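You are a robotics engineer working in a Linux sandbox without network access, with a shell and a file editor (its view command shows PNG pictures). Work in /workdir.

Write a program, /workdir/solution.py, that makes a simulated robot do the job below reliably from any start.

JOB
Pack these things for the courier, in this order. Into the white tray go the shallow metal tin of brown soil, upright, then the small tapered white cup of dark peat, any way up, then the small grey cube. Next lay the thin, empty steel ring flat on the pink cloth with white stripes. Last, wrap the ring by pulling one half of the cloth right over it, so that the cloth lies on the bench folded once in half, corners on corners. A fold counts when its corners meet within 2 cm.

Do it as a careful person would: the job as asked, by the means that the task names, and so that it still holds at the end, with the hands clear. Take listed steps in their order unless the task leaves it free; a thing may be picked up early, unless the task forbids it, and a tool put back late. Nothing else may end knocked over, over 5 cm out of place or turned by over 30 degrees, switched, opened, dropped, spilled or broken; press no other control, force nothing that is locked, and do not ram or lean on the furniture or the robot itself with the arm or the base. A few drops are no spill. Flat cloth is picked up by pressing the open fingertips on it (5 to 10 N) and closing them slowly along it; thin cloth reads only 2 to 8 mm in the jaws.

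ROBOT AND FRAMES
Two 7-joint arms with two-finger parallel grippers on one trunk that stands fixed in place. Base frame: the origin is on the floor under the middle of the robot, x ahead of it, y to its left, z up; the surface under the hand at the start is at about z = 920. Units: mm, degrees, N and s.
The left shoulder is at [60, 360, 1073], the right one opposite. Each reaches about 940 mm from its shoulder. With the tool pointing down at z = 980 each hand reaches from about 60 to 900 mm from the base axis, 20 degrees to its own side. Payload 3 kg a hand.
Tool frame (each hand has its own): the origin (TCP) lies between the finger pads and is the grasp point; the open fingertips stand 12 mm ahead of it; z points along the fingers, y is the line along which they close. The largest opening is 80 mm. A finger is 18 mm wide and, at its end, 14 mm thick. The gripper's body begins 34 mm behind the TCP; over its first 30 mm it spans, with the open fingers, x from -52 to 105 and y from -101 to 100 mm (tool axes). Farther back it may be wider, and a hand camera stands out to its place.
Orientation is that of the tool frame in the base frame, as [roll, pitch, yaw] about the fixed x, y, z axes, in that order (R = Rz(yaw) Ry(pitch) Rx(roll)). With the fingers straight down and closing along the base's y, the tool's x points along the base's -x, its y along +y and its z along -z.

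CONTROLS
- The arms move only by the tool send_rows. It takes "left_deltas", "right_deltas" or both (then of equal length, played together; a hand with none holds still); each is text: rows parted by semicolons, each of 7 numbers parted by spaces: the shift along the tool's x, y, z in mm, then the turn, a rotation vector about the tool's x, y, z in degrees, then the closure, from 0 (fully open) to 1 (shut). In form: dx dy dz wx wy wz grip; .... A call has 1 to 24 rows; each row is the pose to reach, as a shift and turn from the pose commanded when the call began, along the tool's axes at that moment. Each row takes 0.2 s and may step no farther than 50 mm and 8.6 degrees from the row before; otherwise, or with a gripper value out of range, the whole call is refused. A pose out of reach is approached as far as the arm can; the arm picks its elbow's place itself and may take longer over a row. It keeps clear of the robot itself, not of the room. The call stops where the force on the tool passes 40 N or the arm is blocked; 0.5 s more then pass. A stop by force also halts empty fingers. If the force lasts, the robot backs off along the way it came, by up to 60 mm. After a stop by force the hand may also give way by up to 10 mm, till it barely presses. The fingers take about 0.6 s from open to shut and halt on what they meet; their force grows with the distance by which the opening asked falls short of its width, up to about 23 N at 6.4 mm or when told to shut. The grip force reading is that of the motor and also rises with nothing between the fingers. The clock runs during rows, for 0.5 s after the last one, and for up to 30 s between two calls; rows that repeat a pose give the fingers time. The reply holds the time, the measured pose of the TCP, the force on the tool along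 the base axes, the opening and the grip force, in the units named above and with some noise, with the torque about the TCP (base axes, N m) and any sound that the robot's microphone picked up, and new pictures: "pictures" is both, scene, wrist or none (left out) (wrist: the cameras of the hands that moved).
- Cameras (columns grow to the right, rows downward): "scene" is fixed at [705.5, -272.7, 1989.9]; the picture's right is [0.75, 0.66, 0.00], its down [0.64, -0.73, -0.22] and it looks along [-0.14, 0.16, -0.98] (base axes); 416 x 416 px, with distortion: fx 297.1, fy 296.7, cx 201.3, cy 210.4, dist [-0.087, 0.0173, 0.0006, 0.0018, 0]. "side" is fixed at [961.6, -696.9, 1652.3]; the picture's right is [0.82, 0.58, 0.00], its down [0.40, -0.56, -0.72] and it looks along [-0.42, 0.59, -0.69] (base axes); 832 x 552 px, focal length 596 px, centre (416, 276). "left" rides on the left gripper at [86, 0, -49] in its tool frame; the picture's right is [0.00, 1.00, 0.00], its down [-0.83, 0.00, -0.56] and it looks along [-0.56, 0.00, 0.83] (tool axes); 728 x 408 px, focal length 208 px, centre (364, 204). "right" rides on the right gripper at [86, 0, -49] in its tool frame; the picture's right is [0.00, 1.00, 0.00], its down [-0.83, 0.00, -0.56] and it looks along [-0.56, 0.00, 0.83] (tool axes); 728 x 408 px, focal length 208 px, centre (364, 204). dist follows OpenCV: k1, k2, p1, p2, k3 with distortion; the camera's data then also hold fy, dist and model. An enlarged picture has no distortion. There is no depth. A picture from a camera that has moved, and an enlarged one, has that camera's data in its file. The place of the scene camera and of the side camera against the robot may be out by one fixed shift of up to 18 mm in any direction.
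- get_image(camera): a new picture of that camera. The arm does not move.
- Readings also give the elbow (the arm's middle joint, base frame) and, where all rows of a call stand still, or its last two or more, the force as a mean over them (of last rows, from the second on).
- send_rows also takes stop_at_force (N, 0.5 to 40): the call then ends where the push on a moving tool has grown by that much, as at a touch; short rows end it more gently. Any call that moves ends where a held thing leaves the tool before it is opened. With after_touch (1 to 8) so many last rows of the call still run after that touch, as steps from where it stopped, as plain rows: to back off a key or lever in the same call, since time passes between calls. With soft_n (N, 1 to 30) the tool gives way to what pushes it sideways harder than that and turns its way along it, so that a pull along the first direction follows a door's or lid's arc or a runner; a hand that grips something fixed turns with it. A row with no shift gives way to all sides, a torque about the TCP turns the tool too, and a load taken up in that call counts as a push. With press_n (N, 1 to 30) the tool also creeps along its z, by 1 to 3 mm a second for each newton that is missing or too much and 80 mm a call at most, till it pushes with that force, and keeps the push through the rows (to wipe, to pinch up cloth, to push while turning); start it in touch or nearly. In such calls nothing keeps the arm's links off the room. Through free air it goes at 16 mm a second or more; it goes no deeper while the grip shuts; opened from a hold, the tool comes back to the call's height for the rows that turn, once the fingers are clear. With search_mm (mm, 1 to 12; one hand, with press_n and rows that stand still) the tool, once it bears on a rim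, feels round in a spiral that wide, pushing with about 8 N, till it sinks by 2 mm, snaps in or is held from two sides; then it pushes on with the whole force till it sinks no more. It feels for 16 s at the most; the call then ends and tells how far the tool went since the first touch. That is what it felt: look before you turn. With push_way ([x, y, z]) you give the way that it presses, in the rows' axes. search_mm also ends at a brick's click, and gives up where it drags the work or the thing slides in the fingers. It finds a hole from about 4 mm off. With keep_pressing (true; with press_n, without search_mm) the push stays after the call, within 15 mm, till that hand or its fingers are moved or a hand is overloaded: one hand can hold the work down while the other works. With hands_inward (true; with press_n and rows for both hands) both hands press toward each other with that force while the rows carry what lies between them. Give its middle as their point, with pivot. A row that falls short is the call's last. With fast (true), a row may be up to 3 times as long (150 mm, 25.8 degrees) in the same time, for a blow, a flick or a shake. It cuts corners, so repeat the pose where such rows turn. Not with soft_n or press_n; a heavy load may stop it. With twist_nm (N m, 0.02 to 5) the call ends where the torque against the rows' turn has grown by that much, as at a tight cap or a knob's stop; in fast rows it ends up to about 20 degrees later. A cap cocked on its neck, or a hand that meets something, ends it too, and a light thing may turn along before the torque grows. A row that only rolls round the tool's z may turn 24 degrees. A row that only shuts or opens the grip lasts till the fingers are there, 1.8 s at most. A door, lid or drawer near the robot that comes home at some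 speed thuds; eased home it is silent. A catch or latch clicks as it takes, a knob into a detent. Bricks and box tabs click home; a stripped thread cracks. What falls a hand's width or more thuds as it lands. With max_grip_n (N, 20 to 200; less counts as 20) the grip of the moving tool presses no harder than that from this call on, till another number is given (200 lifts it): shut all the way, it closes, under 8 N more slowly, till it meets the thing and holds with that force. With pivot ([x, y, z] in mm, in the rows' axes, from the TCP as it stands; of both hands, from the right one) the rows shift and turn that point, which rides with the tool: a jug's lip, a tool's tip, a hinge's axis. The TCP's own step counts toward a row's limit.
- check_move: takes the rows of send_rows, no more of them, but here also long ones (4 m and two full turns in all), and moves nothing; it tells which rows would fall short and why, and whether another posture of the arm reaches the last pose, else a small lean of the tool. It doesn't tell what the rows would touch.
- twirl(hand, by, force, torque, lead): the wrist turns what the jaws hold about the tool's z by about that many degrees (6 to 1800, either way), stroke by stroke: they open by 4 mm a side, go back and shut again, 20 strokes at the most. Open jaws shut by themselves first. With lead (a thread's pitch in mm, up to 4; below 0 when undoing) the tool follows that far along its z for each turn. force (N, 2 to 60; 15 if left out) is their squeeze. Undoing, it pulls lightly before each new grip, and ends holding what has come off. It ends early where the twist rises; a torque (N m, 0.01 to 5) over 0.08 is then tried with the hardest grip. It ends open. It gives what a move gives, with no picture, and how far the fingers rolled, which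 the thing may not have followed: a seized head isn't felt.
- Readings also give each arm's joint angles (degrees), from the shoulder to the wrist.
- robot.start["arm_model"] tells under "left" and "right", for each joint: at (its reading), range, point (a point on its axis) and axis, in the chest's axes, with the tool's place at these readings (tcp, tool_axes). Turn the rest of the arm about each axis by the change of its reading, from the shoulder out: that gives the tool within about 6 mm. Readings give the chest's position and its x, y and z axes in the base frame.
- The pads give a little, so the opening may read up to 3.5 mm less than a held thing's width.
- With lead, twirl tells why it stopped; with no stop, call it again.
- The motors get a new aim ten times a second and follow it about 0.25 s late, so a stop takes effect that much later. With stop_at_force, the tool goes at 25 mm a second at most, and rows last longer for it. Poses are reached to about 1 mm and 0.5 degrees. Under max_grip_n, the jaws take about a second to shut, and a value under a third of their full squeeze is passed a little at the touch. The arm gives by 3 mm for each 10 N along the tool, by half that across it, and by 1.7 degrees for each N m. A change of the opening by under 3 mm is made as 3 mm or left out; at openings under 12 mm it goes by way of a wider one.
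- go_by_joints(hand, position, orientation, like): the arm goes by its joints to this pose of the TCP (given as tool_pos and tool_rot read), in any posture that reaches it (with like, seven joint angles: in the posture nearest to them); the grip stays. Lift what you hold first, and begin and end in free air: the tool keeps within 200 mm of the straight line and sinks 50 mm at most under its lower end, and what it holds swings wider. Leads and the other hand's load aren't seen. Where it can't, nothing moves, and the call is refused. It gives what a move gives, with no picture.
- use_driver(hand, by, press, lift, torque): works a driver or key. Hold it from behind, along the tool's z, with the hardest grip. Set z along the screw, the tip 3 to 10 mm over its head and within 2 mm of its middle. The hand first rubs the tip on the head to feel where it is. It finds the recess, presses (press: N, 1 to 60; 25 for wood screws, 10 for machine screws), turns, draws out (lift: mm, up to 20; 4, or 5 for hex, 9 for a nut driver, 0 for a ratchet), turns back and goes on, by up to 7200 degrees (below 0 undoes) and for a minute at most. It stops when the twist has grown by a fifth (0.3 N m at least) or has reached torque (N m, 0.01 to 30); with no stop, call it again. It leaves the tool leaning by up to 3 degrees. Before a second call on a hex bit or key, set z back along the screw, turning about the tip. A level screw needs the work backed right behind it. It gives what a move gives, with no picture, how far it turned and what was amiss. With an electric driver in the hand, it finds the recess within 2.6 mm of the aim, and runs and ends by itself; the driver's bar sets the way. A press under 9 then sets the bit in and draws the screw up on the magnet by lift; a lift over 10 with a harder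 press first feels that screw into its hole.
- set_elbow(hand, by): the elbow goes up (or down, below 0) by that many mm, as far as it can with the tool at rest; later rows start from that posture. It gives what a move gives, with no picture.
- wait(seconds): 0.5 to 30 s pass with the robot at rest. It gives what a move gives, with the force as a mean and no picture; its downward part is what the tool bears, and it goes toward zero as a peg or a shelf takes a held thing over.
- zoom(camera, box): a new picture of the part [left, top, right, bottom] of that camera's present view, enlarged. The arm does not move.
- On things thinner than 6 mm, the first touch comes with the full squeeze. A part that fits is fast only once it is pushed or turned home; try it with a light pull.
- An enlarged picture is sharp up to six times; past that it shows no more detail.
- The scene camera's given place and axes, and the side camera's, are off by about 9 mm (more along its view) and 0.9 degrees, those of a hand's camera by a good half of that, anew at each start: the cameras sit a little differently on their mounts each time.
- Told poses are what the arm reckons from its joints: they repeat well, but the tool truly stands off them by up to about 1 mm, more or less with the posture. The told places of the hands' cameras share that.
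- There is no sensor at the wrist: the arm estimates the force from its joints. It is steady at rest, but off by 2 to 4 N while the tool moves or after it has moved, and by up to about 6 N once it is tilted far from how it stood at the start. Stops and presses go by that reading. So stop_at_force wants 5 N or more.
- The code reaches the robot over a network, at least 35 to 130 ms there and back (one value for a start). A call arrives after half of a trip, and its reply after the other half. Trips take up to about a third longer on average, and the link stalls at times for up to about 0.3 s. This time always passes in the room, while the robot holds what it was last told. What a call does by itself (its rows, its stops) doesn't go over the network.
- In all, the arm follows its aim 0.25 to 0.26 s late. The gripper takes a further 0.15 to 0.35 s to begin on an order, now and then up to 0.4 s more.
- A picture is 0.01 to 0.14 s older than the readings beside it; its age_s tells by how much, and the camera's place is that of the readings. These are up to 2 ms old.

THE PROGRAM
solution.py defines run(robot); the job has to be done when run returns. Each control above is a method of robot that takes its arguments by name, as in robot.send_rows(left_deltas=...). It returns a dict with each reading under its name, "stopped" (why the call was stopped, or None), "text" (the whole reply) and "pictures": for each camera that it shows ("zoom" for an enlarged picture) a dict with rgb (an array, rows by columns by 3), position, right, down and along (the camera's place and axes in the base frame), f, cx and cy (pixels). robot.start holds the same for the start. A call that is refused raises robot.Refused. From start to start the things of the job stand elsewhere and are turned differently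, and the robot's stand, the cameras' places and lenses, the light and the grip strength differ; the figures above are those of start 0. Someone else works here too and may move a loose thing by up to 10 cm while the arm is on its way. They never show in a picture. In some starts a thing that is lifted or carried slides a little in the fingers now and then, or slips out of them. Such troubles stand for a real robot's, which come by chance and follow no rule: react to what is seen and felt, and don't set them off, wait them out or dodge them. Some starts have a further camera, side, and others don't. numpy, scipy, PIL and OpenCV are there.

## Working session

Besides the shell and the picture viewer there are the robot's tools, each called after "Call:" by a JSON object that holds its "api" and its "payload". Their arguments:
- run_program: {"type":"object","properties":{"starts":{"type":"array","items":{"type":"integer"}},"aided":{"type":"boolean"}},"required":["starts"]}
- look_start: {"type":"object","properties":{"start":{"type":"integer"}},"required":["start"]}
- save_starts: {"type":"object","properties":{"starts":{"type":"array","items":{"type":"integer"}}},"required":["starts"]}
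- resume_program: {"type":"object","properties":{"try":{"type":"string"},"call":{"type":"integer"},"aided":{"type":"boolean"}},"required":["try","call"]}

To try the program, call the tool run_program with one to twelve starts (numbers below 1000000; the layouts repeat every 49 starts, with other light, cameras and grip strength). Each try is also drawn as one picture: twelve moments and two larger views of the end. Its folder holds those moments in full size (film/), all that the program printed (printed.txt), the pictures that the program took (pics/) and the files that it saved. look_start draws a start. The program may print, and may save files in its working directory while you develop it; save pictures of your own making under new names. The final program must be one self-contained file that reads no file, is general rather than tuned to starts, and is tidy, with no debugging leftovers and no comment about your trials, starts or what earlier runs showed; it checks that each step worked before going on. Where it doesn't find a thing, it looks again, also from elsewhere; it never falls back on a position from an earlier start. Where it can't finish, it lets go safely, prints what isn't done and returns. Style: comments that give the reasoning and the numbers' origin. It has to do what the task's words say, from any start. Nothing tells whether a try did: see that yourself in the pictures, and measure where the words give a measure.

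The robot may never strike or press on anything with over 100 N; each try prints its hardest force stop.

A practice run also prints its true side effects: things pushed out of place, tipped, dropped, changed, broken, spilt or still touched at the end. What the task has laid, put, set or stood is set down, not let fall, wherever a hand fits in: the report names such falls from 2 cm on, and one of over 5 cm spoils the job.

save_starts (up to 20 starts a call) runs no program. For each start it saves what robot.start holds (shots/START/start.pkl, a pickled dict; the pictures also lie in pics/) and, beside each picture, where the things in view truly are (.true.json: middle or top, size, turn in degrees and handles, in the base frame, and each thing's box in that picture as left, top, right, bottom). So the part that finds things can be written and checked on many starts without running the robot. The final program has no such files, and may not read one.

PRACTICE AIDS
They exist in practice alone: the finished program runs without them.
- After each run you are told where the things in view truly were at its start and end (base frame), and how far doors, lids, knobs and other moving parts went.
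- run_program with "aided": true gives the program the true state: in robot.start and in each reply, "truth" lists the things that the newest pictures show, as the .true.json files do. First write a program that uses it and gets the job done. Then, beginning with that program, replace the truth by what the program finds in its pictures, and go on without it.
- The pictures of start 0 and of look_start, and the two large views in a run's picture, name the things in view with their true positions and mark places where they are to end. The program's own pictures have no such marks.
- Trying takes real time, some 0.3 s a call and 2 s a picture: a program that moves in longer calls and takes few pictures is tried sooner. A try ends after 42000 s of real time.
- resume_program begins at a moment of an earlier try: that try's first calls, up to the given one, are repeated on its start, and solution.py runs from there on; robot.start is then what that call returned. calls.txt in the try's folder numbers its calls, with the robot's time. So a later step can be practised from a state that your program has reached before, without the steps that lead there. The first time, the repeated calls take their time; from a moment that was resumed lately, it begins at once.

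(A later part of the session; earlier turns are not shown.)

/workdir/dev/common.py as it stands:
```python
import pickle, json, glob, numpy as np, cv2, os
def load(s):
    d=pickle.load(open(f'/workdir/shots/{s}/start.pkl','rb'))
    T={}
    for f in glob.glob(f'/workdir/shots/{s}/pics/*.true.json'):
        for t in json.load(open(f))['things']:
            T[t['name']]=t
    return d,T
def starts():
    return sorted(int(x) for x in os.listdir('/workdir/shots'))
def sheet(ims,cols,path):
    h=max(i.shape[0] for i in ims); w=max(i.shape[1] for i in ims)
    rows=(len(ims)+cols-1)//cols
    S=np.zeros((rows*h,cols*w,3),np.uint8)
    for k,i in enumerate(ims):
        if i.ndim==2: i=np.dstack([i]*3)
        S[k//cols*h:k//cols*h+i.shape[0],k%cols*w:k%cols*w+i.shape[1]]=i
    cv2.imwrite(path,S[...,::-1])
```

```bash
cd /workdir; ls runs runs/003_start1 runs/003_start1/*/; cut -c1-420 runs/003_start1/printed.txt | grep -v '^left_\|^right_\|^chest'; cat runs/003_start1/calls.txt | cut -c1-120
```

```text
runs:
003_start1

runs/003_start1:
calls.txt
film
film.png
pics
printed.txt
solution.py

runs/003_start1/film/:
00_0s.png
01_5s.png
02_5s.png
03_10s.png
04_10s.png
05_11s.png
06_11s.png
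07_18s.png
08_18s.png
09_25s.png
10_25s.png
11_25s.png

runs/003_start1/pics/:
000_left.json
000_left.png
000_right.json
000_right.png
000_scene.json
000_scene.png
000_side.json
000_side.png
002_left.json
002_left.png
004_right.json
004_right.png
005_zoom.json
005_zoom.png
006_zoom.json
006_zoom.png
007_zoom.json
007_zoom.png
008_zoom.json
008_zoom.png
009_scene.json
009_scene.png
013_left.json
013_left.png
016_left.json
016_left.png
016_scene.json
016_scene.png
018_left.json
018_left.png
020_left.json
020_left.png
025_right.json
025_right.png
/workdir/runs/003_start1 ['Refused', 'start']
CHECK {'stopped': None, 'text': 'every row is in reach', 'every row is in reach': '', 'truth': [{'name': 'wet soil tin', 'centre': [386.0, 203.0, 934.0], 'size': [60.0, 60.0, 28.0], 'yaw': 9.0, 'tilt': 0, 'foot_top_z': [920.0, 948.0]}, {'name': 'sample tray', 'centre': [569.0, 159.0, 935.0], 'size': [190.0, 170.0, 30.0], 'yaw': 4.0, 'tilt': 0, 'foot_top_z': [920.0, 950.0]}, {'name': 'peat crucible', 'centre': [416.0,
MOVE left [560, 220, 1200] 5 err [ 0.1  0.6 -0.3] [ 0.2 -0.   0. ] wall 8.0 None 1.9 [7.1, 16.9, 6.4, 75.4, 6.5, 120.9, 15.5] [0.6, 0.4, -0.9]
clock: 1.9
left joints allow a turn about the tool's z of: [230.0, -100.0]
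['stopped', 'text', 'clock', 'left_tool_pos', 'left_tool_rot', 'left_force', 'left_torque', 'left_grip_width', 'left_grasp_force', 'left_joint angles', 'left_elbow', 'right_tool_pos', 'right_tool_rot', 'right_force', 'right_torque', 'right_grip_width', 'right_grasp_force', 'right_joint angles', 'right_elbow', "left joints allow a turn about the tool's z of", 'chest position', 'chest axes', 'truth', 'pictures']
[{'name': 'wet soil tin', 'centre': [386.0, 203.0, 934.0], 'size': [60.0, 60.0, 28.0], 'yaw': 9.0, 'tilt': 0, 'foot_top_z': [920.0, 948.0]}, {'name': 'sample tray', 'centre': [569.0, 159.0, 935.0], 'size': [190.0, 170.0, 30.0], 'yaw': 4.0, 'tilt': 0, 'foot_top_z': [920.0, 950.0]}, {'name': 'peat crucible', 'centre': [416.0, 130.0, 940.0], 'size': [46.0, 44.0, 40.0], 'yaw': 168.0, 'tilt': 0, 'foot_top_z': [920.0, 960.
CHECK {'stopped': None, 'text': 'every row is in reach', 'every row is in reach': '', 'truth': [{'name': 'wet soil tin', 'centre': [386.0, 203.0, 934.0], 'size': [60.0, 60.0, 28.0], 'yaw': 9.0, 'tilt': 0, 'foot_top_z': [920.0, 948.0]}, {'name': 'sample tray', 'centre': [569.0, 159.0, 935.0], 'size': [190.0, 170.0, 30.0], 'yaw': 4.0, 'tilt': 0, 'foot_top_z': [920.0, 950.0]}, {'name': 'peat crucible', 'centre': [416.0,
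MOVE right [620, -150, 1200] 5 err [-0.8  0.4 -0.4] [-0.1  0.2 -0. ] wall 7.4 None 4.0 [12.8, 46.7, 10.3, 27.5, 6.7, 137.8, 25.7] [0.0, -0.1, -1.5]
ZOOM left [264, 104, 464, 304] {'position': array([ 516.9,  219.3, 1288.4]), 'right': array([0.0019, 1.    , 0.0026]), 'down': array([ 1.    , -0.002 ,  0.0047]), 'along': array([ 0.0047,  0.0026, -1.    ]), 'f': 425.1, 'cx': 364.0, 'cy': 204.0, 'age_s': 0.037, 'rgb': (408, 728, 3)} 2.04 times; it has an f, cx and cy of its own wall 1.4
ZOOM left [0, 0, 728, 408] {'position': array([ 516.9,  219.3, 1288.4]), 'right': array([0.0019, 1.    , 0.0026]), 'down': array([ 1.    , -0.0019,  0.0048]), 'along': array([ 0.0048,  0.0026, -1.    ]), 'f': 208.4, 'cx': 364.0, 'cy': 204.0, 'age_s': 0.034, 'rgb': (408, 728, 3)} 1.00 times; it has an f, cx and cy of its own wall 1.2
ZOOM scene [200, 130, 340, 270] {'position': array([ 668.7, -106. , 1930.2]), 'right': array([0.2565, 0.9665, 0.    ]), 'down': array([ 0.9376, -0.2488, -0.2429]), 'along': array([-0.2348,  0.0623, -0.9701]), 'f': 1037.3, 'cx': 4.1, 'cy': 239.2, 'age_s': 0.027, 'rgb': (416, 416, 3)} 2.92 times; it has an f, cx and cy of its own wall 1.2
ZOOM scene [0, 0, 416, 416] {'position': array([ 668.7, -106. , 1930.2]), 'right': array([0.2565, 0.9665, 0.    ]), 'down': array([ 0.9376, -0.2488, -0.2429]), 'along': array([-0.2348,  0.0623, -0.9701]), 'f': 334.2, 'cx': 201.9, 'cy': 210.8, 'age_s': 0.034, 'rgb': (416, 416, 3)} 0.94 times; it has an f, cx and cy of its own wall 1.5
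PIC scene ['stopped', 'text', 'taken', 'truth', 'pictures'] taken wall 1.7
CHECK {'stopped': None, 'text': 'every row is in reach', 'every row is in reach': '', 'truth': [{'name': 'wet soil tin', 'centre': [386.0, 203.0, 934.0], 'size': [60.0, 60.0, 28.0], 'yaw': 9.0, 'tilt': 0, 'foot_top_z': [920.0, 948.0]}, {'name': 'sample tray', 'centre': [569.0, 159.0, 935.0], 'size': [190.0, 170.0, 30.0], 'yaw': 4.0, 'tilt': 0, 'foot_top_z': [920.0, 950.0]}, {'name': 'peat crucible', 'centre': [416.0,
MOVE right [400, -400, 1200] 9 err [1.2 0.  1.3] [-0.  -0.3  0.2] wall 15.5 None 8.3 [-1.4, -39.1, -3.8, 135.5, -2.5, 83.8, -4.3] [-0.6, 0.2, -0.2]
CHECK {'stopped': None, 'text': 'every row is in reach', 'every row is in reach': '', 'truth': [{'name': 'wet soil tin', 'centre': [386.0, 203.0, 934.0], 'size': [60.0, 60.0, 28.0], 'yaw': 9.0, 'tilt': 0, 'foot_top_z': [920.0, 948.0]}, {'name': 'sample tray', 'centre': [569.0, 159.0, 935.0], 'size': [190.0, 170.0, 30.0], 'yaw': 4.0, 'tilt': 0, 'foot_top_z': [920.0, 950.0]}, {'name': 'peat crucible', 'centre': [416.0,
MOVE left [386, 203, 1060] 6 err [ 0.  -0.6 -0.5] [ 0.1 -0.   0. ] wall 7.8 None 10.3 [12.4, -33.4, 12.7, 152.0, 7.9, 61.1, 19.2] [0.4, 0.0, -0.2]
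CHECK {'stopped': None, 'text': 'every row is in reach', 'every row is in reach': '', 'truth': [{'name': 'wet soil tin', 'centre': [386.0, 203.0, 934.0], 'size': [60.0, 60.0, 28.0], 'yaw': 9.0, 'tilt': 0, 'foot_top_z': [920.0, 948.0]}, {'name': 'sample tray', 'centre': [569.0, 159.0, 935.0], 'size': [190.0, 170.0, 30.0], 'yaw': 4.0, 'tilt': 0, 'foot_top_z': [920.0, 950.0]}, {'name': 'peat crucible', 'centre': [416.0,
MOVE left [386, 203, 990] 2 err [-0.3 -0.6  0. ] [-0.   0.1  0. ] wall 5.0 None 11.4 [12.4, -27.2, 14.1, 158.4, 8.6, 48.4, 19.3] [-0.8, -0.2, 0.7]
CHECK {'stopped': None, 'text': 'every row is in reach', 'every row is in reach': '', 'truth': [{'name': 'wet soil tin', 'centre': [386.0, 203.0, 934.0], 'size': [60.0, 60.0, 28.0], 'yaw': 9.0, 'tilt': 0, 'foot_top_z': [920.0, 948.0]}, {'name': 'sample tray', 'centre': [569.0, 159.0, 935.0], 'size': [190.0, 170.0, 30.0], 'yaw': 4.0, 'tilt': 0, 'foot_top_z': [920.0, 950.0]}, {'name': 'peat crucible', 'centre': [416.0,
MOVE left [386, 203, 1150] 12 err [0.2 0.8 0.2] [-0.   0.5 -0. ] wall 11.0 None 14.6 [30.5, -36.1, -4.1, 141.0, -2.1, 74.8, -62.3] [-1.4, 0.4, 0.0]
CHECK {'stopped': None, 'text': 'every row is in reach', 'every row is in reach': '', 'truth': [{'name': 'wet soil tin', 'centre': [386.0, 203.0, 934.0], 'size': [60.0, 60.0, 28.0], 'yaw': 9.0, 'tilt': 0, 'foot_top_z': [920.0, 948.0]}, {'name': 'sample tray', 'centre': [569.0, 159.0, 935.0], 'size': [190.0, 170.0, 30.0], 'yaw': 4.0, 'tilt': 0, 'foot_top_z': [920.0, 950.0]}, {'name': 'peat crucible', 'centre': [416.0,
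MOVE left [386, 203, 1150] 12 err [-0.1  0.  -0.2] [-0.1  0.   0.1] wall 11.0 None 17.7 [50.4, -38.4, -19.7, 140.7, -12.6, 76.5, -142.2] [0.2, 2.0, -0.9]
CHECK {'stopped': None, 'text': 'every row is in reach', 'every row is in reach': '', 'truth': [{'name': 'wet soil tin', 'centre': [386.0, 203.0, 934.0], 'size': [60.0, 60.0, 28.0], 'yaw': 9.0, 'tilt': 0, 'foot_top_z': [920.0, 948.0]}, {'name': 'sample tray', 'centre': [569.0, 159.0, 935.0], 'size': [190.0, 170.0, 30.0], 'yaw': 4.0, 'tilt': 0, 'foot_top_z': [920.0, 950.0]}, {'name': 'peat crucible', 'centre': [416.0,
MOVE left [386, 203, 1150] 12 err [0.2 0.4 0.5] [-0.1  0.3 -0. ] wall 11.8 None 21.0 [89.5, -56.9, -44.8, 138.0, -36.5, 89.7, -208.6] [0.4, -0.9, 0.2]
clock: 21.0
left joints allow a turn about the tool's z of: [20.0, -360.0]
CHECK {'stopped': None, 'text': 'right hand would fall short: row 13, 14, 15, 16, 17 (row 13: the arm is stretched; short by 11.0 mm and 0.0 degrees; no clear posture reaches the last pose from here)', 'right hand would fall short': 'row 13, 14, 15, 16, 17 (row 13: the arm is stretched; short by 11.0 mm and 0.0 degrees; no clear posture reaches the last pose from here)', 'truth': [{'name': 'wet soil tin', 'centre': [
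MOVE right [900, 0, 1100] 17 err [-125.2 -101.4   25.7] [ 0.4  0.3 -0.5] wall 14.8 None 24.8 [17.0, 52.9, 8.9, 29.5, -6.9, 97.5, 21.9] [-1.7, 0.6, -1.9]
clock: 24.8
right hand out of reach, approached as far as the arm can: row 13 (row 13: the arm is stretched; short by 11.0 mm and 0.0 degrees)
right joints allow a turn about the tool's z of: [100.0, -230.0]
1 0.1 s check_move
2 1.9 s send_rows
3 2.0 s check_move
4 4.0 s send_rows
5 4.1 s zoom
6 4.2 s zoom
7 4.3 s zoom
8 4.5 s zoom
9 4.6 s get_image
10 4.7 s check_move
11 8.3 s send_rows
12 8.4 s check_move
13 10.3 s send_rows
14 10.4 s check_move
15 11.4 s send_rows
16 11.6 s check_move
17 14.6 s send_rows
18 14.7 s check_move
19 17.7 s send_rows
20 17.9 s check_move
21 21.0 s send_rows
22 21.1 s check_move
23 24.8 s send_rows
```

```bash
cd /workdir/dev; cat >> common.py <<'E'
def pic(path):
    p=json.load(open(path[:-4]+'.json'))
    for k in ('position','right','down','along','dist'):
        if k in p: p[k]=np.array(p[k],float)
    p['rgb']=cv2.imread(path)[...,::-1].copy()
    return p
E
cat > sh.py <<'E'
import sys
from common import *
cols=int(sys.argv[1]); sheet([cv2.imread(f)[...,::-1] for f in sys.argv[2:]],cols,'/workdir/view/a.png')
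E
cd ../runs/003_start1/pics; python3 /workdir/dev/sh.py 2 002_left.png 004_right.png 005_zoom.png 007_zoom.png 013_left.png 016_left.png 018_left.png 020_left.png
```

```text
(no output)
```

View /workdir/view/a.png

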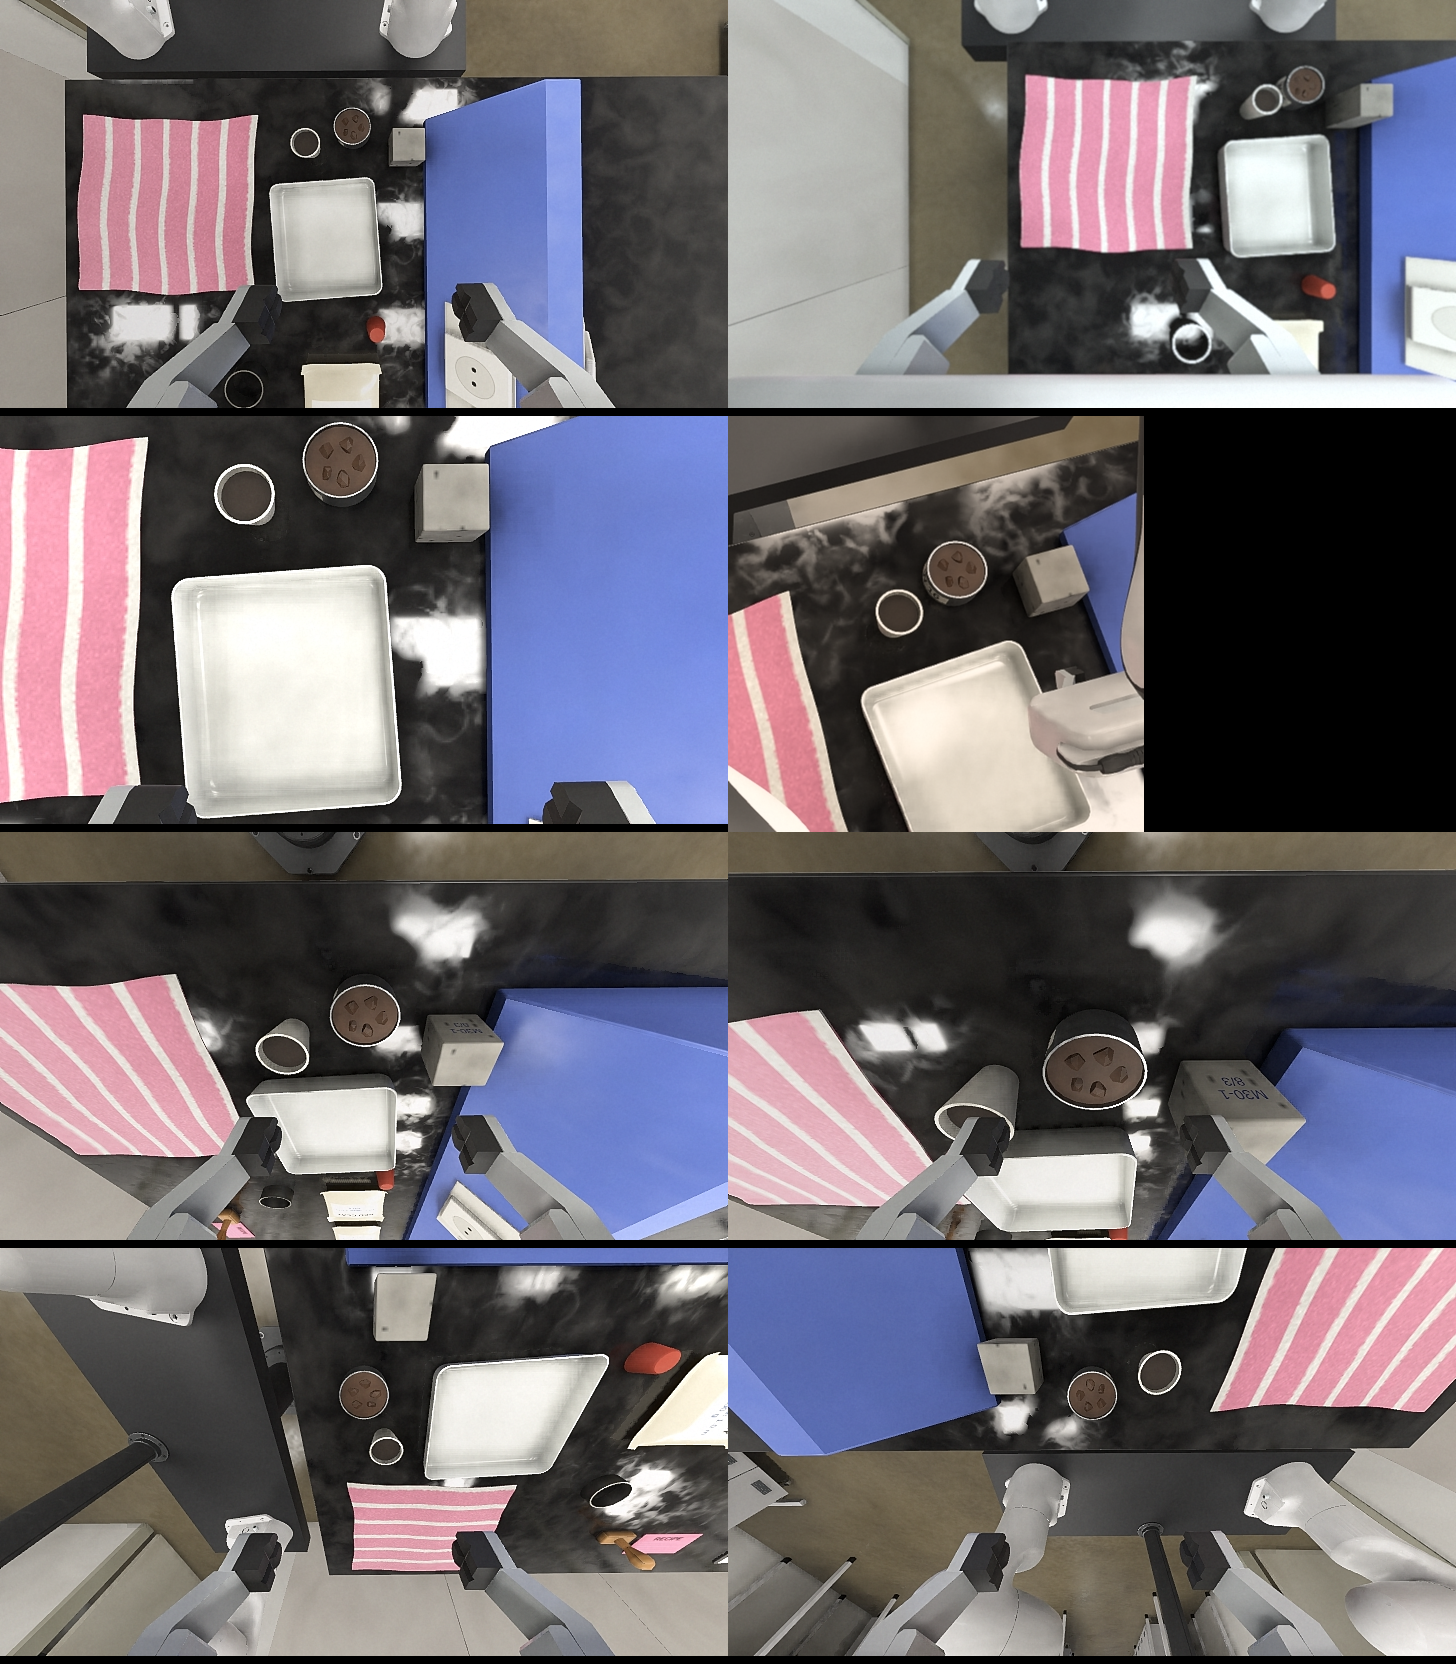

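```bash
cd /workdir
cat > dev/lib.py <<'E'
import numpy as np, time
from scipy.spatial.transform import Rotation as Rot
def rot(axis,deg): return Rot.from_euler(axis,deg,degrees=True).as_matrix()
def down(yaw=0,tilt=0):
    return rot('z',yaw)@np.diag([-1.,1,-1])@rot('y',tilt)
def rv(R): return Rot.from_matrix(R).as_rotvec(degrees=True)
def fromrv(w): return Rot.from_rotvec(w,degrees=True).as_matrix()
class Rig:
    def __init__(s,robot):
        s.robot=robot; s.r=robot.start
        s.g={h:(1. if s.r[h+'_grasp_force']>8 else max(0,1-s.r[h+'_grip_width']/80)) for h in ('left','right')}
    def pose(s,h): return np.array(s.r[h+'_tool_pos'],float), rot('xyz',s.r[h+'_tool_rot'])
    def move(s,ways,step=40,turn=8,gstep=1,hold=0,**k):
        """ways: hand -> list of (p,R,g)"""
        cur={h:(*s.pose(h),s.g[h]) for h in ways}; rows={h:[] for h in ways}
        for i in range(len(next(iter(ways.values())))):
            n=1
            tg={h:[c if w is None else w for c,w in zip(cur[h],ways[h][i])] for h in ways}
            for h in ways:
                p,R,g=tg[h]; p0,R0,g0=cur[h]
                n=max(n,np.linalg.norm(p-p0)/step,np.linalg.norm(rv(R0.T@R))/turn,abs(g-g0)/gstep)
            n=int(np.ceil(n))
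            for h in ways:
                p,R,g=tg[h]; p=np.array(p,float); p0,R0,g0=cur[h]; w=rv(R0.T@R)
                rows[h]+=[(p0+(p-p0)*j/n,R0@fromrv(w*j/n),g0+(g-g0)*j/n) for j in range(1,n+1)]
                cur[h]=(p,R,g)
        for h in ways: rows[h]+=[rows[h][-1]]*hold
        N=len(rows[h])
        for a in range(0,N,24):
            arg={}
            for h in ways:
                p0,R0=s.pose(h)
                arg[h+'_deltas']=';'.join(' '.join('%.3f'%x for x in [*(R0.T@(p-p0)),*rv(R0.T@R),g]) for p,R,g in rows[h][a:a+24])
                s.g[h]=rows[h][a:a+24][-1][2]
            s.r=s.robot.send_rows(**arg,**k)
            extra=[l for l in s.r['text'].split('\n') if not l.startswith(('left_','right_','chest','clock')) and 'allow a turn' not in l]
            print('t=%.1f'%s.r['clock'],s.r['stopped'],extra,*[(h,s.r[h+'_tool_pos'],s.r[h+'_force'],s.r[h+'_grip_width'],s.r[h+'_grasp_force']) for h in ways])
            if s.r['stopped']: break
        return s.r
    def zoom(s,cam,p,half):
        if cam in('left','right'):
            t,R=s.pose(cam); c=t+R@[86,0,-49]; A=(R@np.array([[0,1,0],[-.827,0,-.5625],[-.5625,0,.827]]).T).T; f,cx,cy=208.4,364,204; W,H=728,408
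        else:
            q=s.cams[cam]; c=q['position']; A=np.array([q['right'],q['down'],q['along']]); f,cx,cy=q['f'],q['cx'],q['cy']; H,W=q['rgb'].shape[:2]
        x=A@(np.array(p)-c); u=cx+f*x[0]/x[2]; v=cy+f*x[1]/x[2]; r=f*half/x[2]
        try: return s.robot.zoom(camera=cam,box=[int(max(0,u-r)),int(max(0,v-r)),int(min(W,u+r)),int(min(H,v+r))])
        except s.robot.Refused as e: print('zoom refused',e); return {}
def truth(r,name):
    for t in r.get('truth',[]):
        if name in t['name']: return t
E
cat > dev/fold1.py <<'E'
from lib import *
def fold(robot,opening=40,inset_u=30,inset_v=20,yawL=0,yawR=0,tilt0=0,tilt1=0,over=0,zend=12,sign=1,press=7):
    g=Rig(robot); g.cams=robot.start['pictures']
    print('VARIANT',opening,inset_u,inset_v,yawL,yawR,tilt0,tilt1,over,zend,sign)
    C=np.array(truth(robot.start,'cloth')['own_corners'])   # near-left, near-right, far-right, far-left
    mid=C.mean(0)
    src={'left':C[3],'right':C[2]}; dst={'left':C[0],'right':C[1]}
    if sign<0: src,dst=dst,src
    u=dst['left']-src['left']+dst['right']-src['right']; u/=np.linalg.norm(u)
    v=src['left']-src['right']; v/=np.linalg.norm(v); Z=np.array([0,0,1.])
    side={'left':1,'right':-1}; H=list(side)
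    ax=np.cross(Z,u)
    def ori(h,t): return fromrv(ax*t)@down({'left':yawL,'right':yawR}[h])
    P0={h:src[h]+u*inset_u-v*side[h]*inset_v for h in H}
    P1={h:dst[h]+u*over-v*side[h]*inset_v for h in H}
    go=1-opening/80
    def show(tag,hands=True):
        r=g.zoom('side',mid+Z*40,220); print(tag,truth(r,'cloth'))
        if hands:
            for h in H: g.zoom(h,g.pose(h)[0]-Z*15,50)
    g.move({h:[(P0[h]+Z*100,ori(h,tilt0),go),(P0[h]+Z*18,None,go)] for h in H})
    g.move({h:[(None,None,go)] for h in H},hold=6,press_n=press)
    show('pressed')
    g.move({h:[(None,None,1)] for h in H},gstep=0.05,hold=2,press_n=press)
    show('pinched')
    g.move({h:[(P0[h]+Z*50+u*8,None,1)] for h in H},step=15)
    show('lifted')
    def arc(h,a):
        c=(P0[h]+P1[h])/2; r=(P1[h]-P0[h])/2
        return (c-r*np.cos(np.radians(a))+Z*(12+105*np.sin(np.radians(a))),ori(h,tilt0+(tilt1-tilt0)*a/160),1)
    g.move({h:[arc(h,a) for a in range(30,91,10)] for h in H},step=30)
    show('top',False)
    g.move({h:[arc(h,a) for a in range(100,161,10)]+[(P1[h]+Z*(12+zend),None,1)] for h in H},step=30)
    show('down')
    g.move({h:[(None,None,.6)] for h in H},gstep=0.1,hold=1)
    show('open')
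    g.move({h:[(g.pose(h)[0]+Z*100,None,None)] for h in H},step=20)
    show('end')
    K=np.array(truth(robot.get_image(camera='side'),'cloth')['own_corners'])
    print('RESULT',K[3]-K[0],K[2]-K[1])
E
cat > solution.py <<'E'
import sys; sys.path.insert(0,'/workdir/dev')
from fold1 import *
def run(robot):
    x=robot.start['left_tool_pos'][0]
    if abs(x-466.2)<1: fold(robot,opening=40,inset_u=36,inset_v=20,yawL=-90,yawR=90,over=-10)
    else: fold(robot,opening=40,inset_u=15,inset_v=30,over=-10)
E
```

```text
(no output)
```

Call:
{"api": "run_program", "payload": {"starts": [1,39], "aided": true}}

```text
start 1: the program ran to its end; ended at 26 s after 28 calls; force stops 0; side effects: none; picture: runs/004_start1/film.png
truly, at the start (base frame, mm): wet soil tin middle [386.0, 203.0, 934.0], turned 9.0 degrees; sample tray middle [569.0, 159.0, 935.0], turned 4.0 degrees; peat crucible middle [416.0, 130.0, 940.0], turned 168.0 degrees; test mortar cube middle [422.0, 290.0, 945.0], turned -90.0 degrees; specimen ring middle [817.0, 20.0, 930.0], turned -51.0 degrees; dish cloth middle [511.0, -121.0, 921.0], its own corners [[355.0, 37.0, 921.0], [353.0, -265.0, 921.0], [657.0, -274.0, 921.0], [659.0, 29.0, 921.0]], 100% lying open; island right side top [600.0, -50.0, 920.0], turned -90.0 degrees; rubber stamp middle [930.0, -120.0, 959.0], turned 0.0 degrees; rubber bung middle [725.0, 240.0, 934.0], turned -90.0 degrees
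truly, at the end (base frame, mm): wet soil tin middle [386.0, 203.0, 934.0], turned 9.0 degrees; sample tray middle [569.0, 159.0, 935.0], turned 4.0 degrees; peat crucible middle [416.0, 130.0, 940.0], turned 168.0 degrees; test mortar cube middle [422.0, 290.0, 945.0], turned -90.0 degrees; specimen ring middle [817.0, 20.0, 930.0], turned -51.0 degrees; dish cloth middle [411.0, -116.0, 923.0], its own corners [[370.0, 40.0, 921.0], [371.0, -263.0, 921.0], [365.0, -264.0, 923.0], [377.0, 36.0, 924.0]], 50% lying open; island right side top [600.0, -50.0, 920.0], turned -90.0 degrees; rubber bung middle [725.0, 240.0, 934.0], turned -90.0 degrees
8.0, 921.0], [372.0, 38.0, 921.0], [370.0, -265.0, 921.0]], 'top_z': 938.0, 'own_corners': [[372.0, 38.0, 921.0], [370.0, -265.0, 921.0], [641.0, -273.0, 921.0], [643.0, 28.0, 921.0]], 'lies_open': 0.93}
t=11.1 None [] ('left', [613.9, 11.0, 966.4], [-0.3, -1.9, -0.6], 2.8, 11.0) ('right', [612.5, -252.6, 966.9], [-0.9, -0.2, -3.1], 6.8, 20.5)
lifted {'name': 'dish cloth', 'centre': [520.0, -119.0, 929.0], 'corners': [[631.0, 28.0, 949.0], [373.0, 40.0, 921.0], [369.0, -263.0, 921.0], [614.0, -271.0, 944.0]], 'top_z': 968.0, 'own_corners': [[373.0, 40.0, 921.0], [369.0, -263.0, 921.0], [614.0, -271.0, 935.0], [631.0, 28.0, 949.0]], 'lies_open': 0.86}
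t=13.5 None [] ('left', [494.8, 12.7, 1037.4], [-0.2, 0.6, -0.5], 2.8, 11.0) ('right', [492.8, -249.4, 1038.8], [0.1, 0.5, -1.9], 6.8, 20.2)
top {'name': 'dish cloth', 'centre': [474.0, -118.0, 957.0], 'corners': [[521.0, -272.0, 927.0], [520.0, 32.0, 927.0], [371.0, 40.0, 921.0], [370.0, -263.0, 921.0]], 'top_z': 1039.0, 'own_corners': [[371.0, 40.0, 921.0], [370.0, -263.0, 921.0], [493.0, -268.0, 1008.0], [511.0, 30.0, 1020.0]], 'lies_open': 0.51}
t=15.9 None [] ('left', [364.6, 17.1, 945.8], [-1.0, 0.6, 0.3], 2.8, 11.0) ('right', [362.6, -244.9, 946.0], [-0.6, 0.1, -0.9], 6.8, 20.7)
down {'name': 'dish cloth', 'centre': [414.0, -116.0, 925.0], 'corners': [[482.0, -267.0, 928.0], [485.0, 32.0, 930.0], [370.0, 40.0, 921.0], [355.0, -262.0, 926.0]], 'top_z': 947.0, 'own_corners': [[370.0, 40.0, 921.0], [371.0, -263.0, 921.0], [363.0, -262.0, 923.0], [381.0, 36.0, 927.0]], 'lies_open': 0.45}
t=23.7 None [] ('left', [365.0, 17.3, 945.8], [-0.8, 0.6, -0.3], 32.5, 0.0) ('right', [363.1, -244.9, 945.5], [-1.1, -1.1, -1.8], 32.3, 0.0)
open {'name': 'dish cloth', 'centre': [412.0, -116.0, 924.0], 'corners': [[483.0, -267.0, 927.0], [485.0, 32.0, 930.0], [350.0, 31.0, 932.0], [349.0, -261.0, 941.0]], 'top_z': 945.0, 'own_corners': [[370.0, 40.0, 921.0], [371.0, -263.0, 921.0], [365.0, -261.0, 923.0], [382.0, 35.0, 924.0]], 'lies_open': 0.49}
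t=25.7 None [] ('left', [364.9, 17.8, 1046.0], [0.2, 0.2, -1.7], 32.5, 0.0) ('right', [363.2, -245.9, 1045.8], [-2.1, 0.9, -1.8], 32.3, 0.0)
end {'name': 'dish cloth', 'centre': [411.0, -116.0, 923.0], 'corners': [[483.0, -267.0, 927.0], [485.0, 32.0, 930.0], [346.0, 31.0, 923.0], [338.0, -262.0, 922.0]], 'top_z': 934.0, 'own_corners': [[370.0, 40.0, 921.0], [371.0, -263.0, 921.0], [365.0, -264.0, 923.0], [377.0, 36.0, 924.0]], 'lies_open': 0.5}
RESULT [ 7. -4.  3.] [-6. -1.  2.]

start 39: the program ran to its end; ended at 22 s after 28 calls; force stops 0; side effects: none; picture: runs/004_start39/film.png
truly, at the start (base frame, mm): wet soil tin middle [469.0, 110.0, 934.0], turned -46.0 degrees; sample tray middle [656.0, 144.0, 935.0], turned 2.0 degrees; peat crucible middle [416.0, -156.0, 940.0], turned 75.0 degrees; test mortar cube middle [492.0, 202.0, 945.0], turned 3.0 degrees; specimen ring middle [826.0, -34.0, 930.0], turned 66.0 degrees; dish cloth middle [611.0, -171.0, 921.0], its own corners [[455.0, -13.0, 921.0], [453.0, -315.0, 921.0], [757.0, -324.0, 921.0], [759.0, -21.0, 921.0]], 100% lying open; island right side top [700.0, -100.0, 920.0], turned -90.0 degrees; rubber bung middle [817.0, 190.0, 934.0], turned -90.0 degrees
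truly, at the end (base frame, mm): wet soil tin middle [469.0, 110.0, 934.0], turned -46.0 degrees; sample tray middle [656.0, 144.0, 935.0], turned 2.0 degrees; peat crucible middle [416.0, -156.0, 940.0], turned 75.0 degrees; test mortar cube middle [492.0, 202.0, 945.0], turned 3.0 degrees; specimen ring middle [826.0, -34.0, 930.0], turned 66.0 degrees; dish cloth middle [611.0, -171.0, 921.0], its own corners [[455.0, -13.0, 921.0], [453.0, -315.0, 921.0], [757.0, -324.0, 921.0], [759.0, -21.0, 921.0]], 100% lying open; island right side top [700.0, -100.0, 920.0], turned -90.0 degrees; rubber bung middle [817.0, 190.0, 934.0], turned -90.0 degrees
truly, parts that move: core cabinet left drawer slides from 0 (shut) to 360 (open) mm: 0 at the start, 0 to 0 on the way, 0 at the end; core cabinet right drawer slides from 0 (shut) to 360 (open) mm: 0 at the start, 0 to 0 on the way, 0 at the end
13.0, 921.0], [453.0, -315.0, 921.0]], 'top_z': 923.0, 'own_corners': [[455.0, -13.0, 921.0], [453.0, -315.0, 921.0], [757.0, -324.0, 921.0], [759.0, -21.0, 921.0]], 'lies_open': 1.0}
t=11.5 None [] ('left', [736.0, -50.1, 969.9], [-2.0, 0.4, 0.4], 0.0, 25.9) ('right', [734.9, -293.4, 969.5], [-1.3, 0.1, -0.1], 0.0, 26.2)
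lifted {'name': 'dish cloth', 'centre': [611.0, -171.0, 921.0], 'corners': [[757.0, -324.0, 921.0], [759.0, -21.0, 921.0], [455.0, -13.0, 921.0], [453.0, -315.0, 921.0]], 'top_z': 923.0, 'own_corners': [[455.0, -13.0, 921.0], [453.0, -315.0, 921.0], [757.0, -324.0, 921.0], [759.0, -21.0, 921.0]], 'lies_open': 1.0}
t=14.2 None [] ('left', [604.3, -46.5, 1038.5], [-0.4, 0.8, -0.9], 0.0, 25.6) ('right', [602.2, -288.7, 1038.8], [-0.2, 1.0, -0.1], 0.0, 26.4)
top {'name': 'dish cloth', 'centre': [611.0, -171.0, 921.0], 'corners': [[757.0, -324.0, 921.0], [759.0, -21.0, 921.0], [455.0, -13.0, 921.0], [453.0, -315.0, 921.0]], 'top_z': 923.0, 'own_corners': [[455.0, -13.0, 921.0], [453.0, -315.0, 921.0], [757.0, -324.0, 921.0], [759.0, -21.0, 921.0]], 'lies_open': 1.0}
t=16.6 None [] ('left', [464.0, -44.2, 944.7], [-1.1, 1.7, -0.7], 0.0, 26.4) ('right', [463.3, -284.8, 944.8], [-0.7, 2.2, 1.3], 0.0, 25.7)
down {'name': 'dish cloth', 'centre': [611.0, -171.0, 921.0], 'corners': [[757.0, -324.0, 921.0], [759.0, -21.0, 921.0], [455.0, -13.0, 921.0], [453.0, -315.0, 921.0]], 'top_z': 923.0, 'own_corners': [[455.0, -13.0, 921.0], [453.0, -315.0, 921.0], [757.0, -324.0, 921.0], [759.0, -21.0, 921.0]], 'lies_open': 1.0}
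t=19.4 None [] ('left', [464.4, -43.7, 944.7], [-1.0, 1.7, -0.5], 32.1, 0.0) ('right', [463.7, -285.0, 944.9], [-0.6, 2.2, 1.1], 32.2, 0.1)
open {'name': 'dish cloth', 'centre': [611.0, -171.0, 921.0], 'corners': [[757.0, -324.0, 921.0], [759.0, -21.0, 921.0], [455.0, -13.0, 921.0], [453.0, -315.0, 921.0]], 'top_z': 923.0, 'own_corners': [[455.0, -13.0, 921.0], [453.0, -315.0, 921.0], [757.0, -324.0, 921.0], [759.0, -21.0, 921.0]], 'lies_open': 1.0}
t=21.7 None [] ('left', [464.3, -43.8, 1044.4], [0.1, 0.2, -1.5], 32.1, 0.1) ('right', [463.4, -285.4, 1044.4], [-1.3, 0.9, -0.1], 32.2, 0.1)
end {'name': 'dish cloth', 'centre': [611.0, -171.0, 921.0], 'corners': [[757.0, -324.0, 921.0], [759.0, -21.0, 921.0], [455.0, -13.0, 921.0], [453.0, -315.0, 921.0]], 'top_z': 923.0, 'own_corners': [[455.0, -13.0, 921.0], [453.0, -315.0, 921.0], [757.0, -324.0, 921.0], [759.0, -21.0, 921.0]], 'lies_open': 1.0}
RESULT [304.  -8.   0.] [304.  -9.   0.]
```

```bash
cd /workdir; ls runs; for d in $(ls -d runs/* | tail -2); do cut -c1-330 $d/printed.txt | sed "s/'name': 'dish cloth', 'centre.*'top_z'//"; done
```

```text
003_start1
004_start1
004_start39
VARIANT 40 36 20 -90 90 0 0 -10 12 1
t=3.6 None [] ('left', [623.2, 10.3, 938.5], [0.7, 0.0, -1.3], 40.0, 0.1) ('right', [621.7, -252.9, 939.1], [-1.3, 1.1, -1.6], 40.0, 0.0)
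t=5.7 None [] ('left', [623.8, 10.0, 933.7], [1.2, 0.4, 6.2], 40.0, 0.0) ('right', [621.5, -252.8, 934.0], [-0.9, -0.1, 7.2], 40.0, 0.1)
pressed {: 923.0, 'own_corners': [[356.0, 38.0, 921.0], [353.0, -265.0, 921.0], [657.0, -273.0, 921.0], [660.0, 29.0, 921.0]], 'lies_open': 1.0}
t=9.5 None [] ('left', [623.7, 9.6, 933.9], [0.2, -0.1, 7.9], 6.4, 23.7) ('right', [621.6, -252.8, 934.0], [-2.4, -0.8, 7.4], 6.9, 20.9)
pinched {: 938.0, 'own_corners': [[372.0, 38.0, 921.0], [370.0, -265.0, 921.0], [641.0, -273.0, 921.0], [643.0, 28.0, 921.0]], 'lies_open': 0.93}
t=11.1 None [] ('left', [613.9, 11.0, 966.4], [-0.3, -1.9, -0.6], 2.8, 11.0) ('right', [612.5, -252.6, 966.9], [-0.9, -0.2, -3.1], 6.8, 20.5)
lifted {: 968.0, 'own_corners': [[373.0, 40.0, 921.0], [369.0, -263.0, 921.0], [614.0, -271.0, 935.0], [631.0, 28.0, 949.0]], 'lies_open': 0.86}
t=13.5 None [] ('left', [494.8, 12.7, 1037.4], [-0.2, 0.6, -0.5], 2.8, 11.0) ('right', [492.8, -249.4, 1038.8], [0.1, 0.5, -1.9], 6.8, 20.2)
top {: 1039.0, 'own_corners': [[371.0, 40.0, 921.0], [370.0, -263.0, 921.0], [493.0, -268.0, 1008.0], [511.0, 30.0, 1020.0]], 'lies_open': 0.51}
t=15.9 None [] ('left', [364.6, 17.1, 945.8], [-1.0, 0.6, 0.3], 2.8, 11.0) ('right', [362.6, -244.9, 946.0], [-0.6, 0.1, -0.9], 6.8, 20.7)
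down {: 947.0, 'own_corners': [[370.0, 40.0, 921.0], [371.0, -263.0, 921.0], [363.0, -262.0, 923.0], [381.0, 36.0, 927.0]], 'lies_open': 0.45}
t=23.7 None [] ('left', [365.0, 17.3, 945.8], [-0.8, 0.6, -0.3], 32.5, 0.0) ('right', [363.1, -244.9, 945.5], [-1.1, -1.1, -1.8], 32.3, 0.0)
open {: 945.0, 'own_corners': [[370.0, 40.0, 921.0], [371.0, -263.0, 921.0], [365.0, -261.0, 923.0], [382.0, 35.0, 924.0]], 'lies_open': 0.49}
t=25.7 None [] ('left', [364.9, 17.8, 1046.0], [0.2, 0.2, -1.7], 32.5, 0.0) ('right', [363.2, -245.9, 1045.8], [-2.1, 0.9, -1.8], 32.3, 0.0)
end {: 934.0, 'own_corners': [[370.0, 40.0, 921.0], [371.0, -263.0, 921.0], [365.0, -264.0, 923.0], [377.0, 36.0, 924.0]], 'lies_open': 0.5}
RESULT [ 7. -4.  3.] [-6. -1.  2.]
VARIANT 40 15 30 0 0 0 0 -10 12 1
t=3.7 None ['left hand out of reach, approached as far as the arm can: row 10 (row 10: the arm is stretched; short by 8.0 mm and 0.0 degrees)'] ('left', [738.3, -44.7, 1024.3], [0.2, 0.4, -0.8], 40.0, 0.1) ('right', [742.1, -293.0, 1022.4], [-1.2, 0.5, -0.4], 40.0, 0.0)
t=5.8 None [] ('left', [737.9, -45.0, 1000.9], [-0.8, -0.1, -1.4], 40.0, 0.1) ('right', [742.2, -292.9, 997.9], [0.7, 0.1, -0.6], 40.0, 0.0)
pressed {: 923.0, 'own_corners': [[455.0, -13.0, 921.0], [453.0, -315.0, 921.0], [757.0, -324.0, 921.0], [759.0, -21.0, 921.0]], 'lies_open': 1.0}
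t=9.5 None [] ('left', [738.2, -44.9, 965.1], [-0.4, 0.0, -1.0], 0.0, 26.0) ('right', [742.1, -293.2, 964.1], [-0.3, 0.8, 0.4], 0.0, 26.0)
pinched {: 923.0, 'own_corners': [[455.0, -13.0, 921.0], [453.0, -315.0, 921.0], [757.0, -324.0, 921.0], [759.0, -21.0, 921.0]], 'lies_open': 1.0}
t=11.5 None [] ('left', [736.0, -50.1, 969.9], [-2.0, 0.4, 0.4], 0.0, 25.9) ('right', [734.9, -293.4, 969.5], [-1.3, 0.1, -0.1], 0.0, 26.2)
lifted {: 923.0, 'own_corners': [[455.0, -13.0, 921.0], [453.0, -315.0, 921.0], [757.0, -324.0, 921.0], [759.0, -21.0, 921.0]], 'lies_open': 1.0}
t=14.2 None [] ('left', [604.3, -46.5, 1038.5], [-0.4, 0.8, -0.9], 0.0, 25.6) ('right', [602.2, -288.7, 1038.8], [-0.2, 1.0, -0.1], 0.0, 26.4)
top {: 923.0, 'own_corners': [[455.0, -13.0, 921.0], [453.0, -315.0, 921.0], [757.0, -324.0, 921.0], [759.0, -21.0, 921.0]], 'lies_open': 1.0}
t=16.6 None [] ('left', [464.0, -44.2, 944.7], [-1.1, 1.7, -0.7], 0.0, 26.4) ('right', [463.3, -284.8, 944.8], [-0.7, 2.2, 1.3], 0.0, 25.7)
down {: 923.0, 'own_corners': [[455.0, -13.0, 921.0], [453.0, -315.0, 921.0], [757.0, -324.0, 921.0], [759.0, -21.0, 921.0]], 'lies_open': 1.0}
t=19.4 None [] ('left', [464.4, -43.7, 944.7], [-1.0, 1.7, -0.5], 32.1, 0.0) ('right', [463.7, -285.0, 944.9], [-0.6, 2.2, 1.1], 32.2, 0.1)
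open {: 923.0, 'own_corners': [[455.0, -13.0, 921.0], [453.0, -315.0, 921.0], [757.0, -324.0, 921.0], [759.0, -21.0, 921.0]], 'lies_open': 1.0}
t=21.7 None [] ('left', [464.3, -43.8, 1044.4], [0.1, 0.2, -1.5], 32.1, 0.1) ('right', [463.4, -285.4, 1044.4], [-1.3, 0.9, -0.1], 32.2, 0.1)
end {: 923.0, 'own_corners': [[455.0, -13.0, 921.0], [453.0, -315.0, 921.0], [757.0, -324.0, 921.0], [759.0, -21.0, 921.0]], 'lies_open': 1.0}
RESULT [304.  -8.   0.] [304.  -9.   0.]
```

```bash
cd /workdir/runs/004_start1/pics; ls *.png | tr '\n' ' '; python3 - <<'E'
import sys,glob; sys.path.insert(0,'/workdir/dev')
from common import *
fs=sorted(glob.glob('*zoom.png'))
side=[cv2.imread(f)[...,::-1] for f in fs if cv2.imread(f).shape[1]==832]
hand=[cv2.imread(f)[...,::-1] for f in fs if cv2.imread(f).shape[1]==728]
ims=[cv2.resize(i,(624,414),interpolation=cv2.INTER_AREA) for i in side[1:]]+[i[:,52:-52] for i in [hand[2],hand[-2],hand[-1]]]
sheet(ims,3,'/workdir/view/a.png')
E
```

```text
000_left.png 000_right.png 000_scene.png 000_side.png 004_zoom.png 005_zoom.png 006_zoom.png 008_zoom.png 009_zoom.png 010_zoom.png 013_zoom.png 014_zoom.png 015_zoom.png 017_zoom.png 019_zoom.png 020_zoom.png 022_zoom.png 025_zoom.png 026_zoom.png 027_zoom.png 029_zoom.png 030_zoom.png 031_zoom.png 032_side.png 
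```

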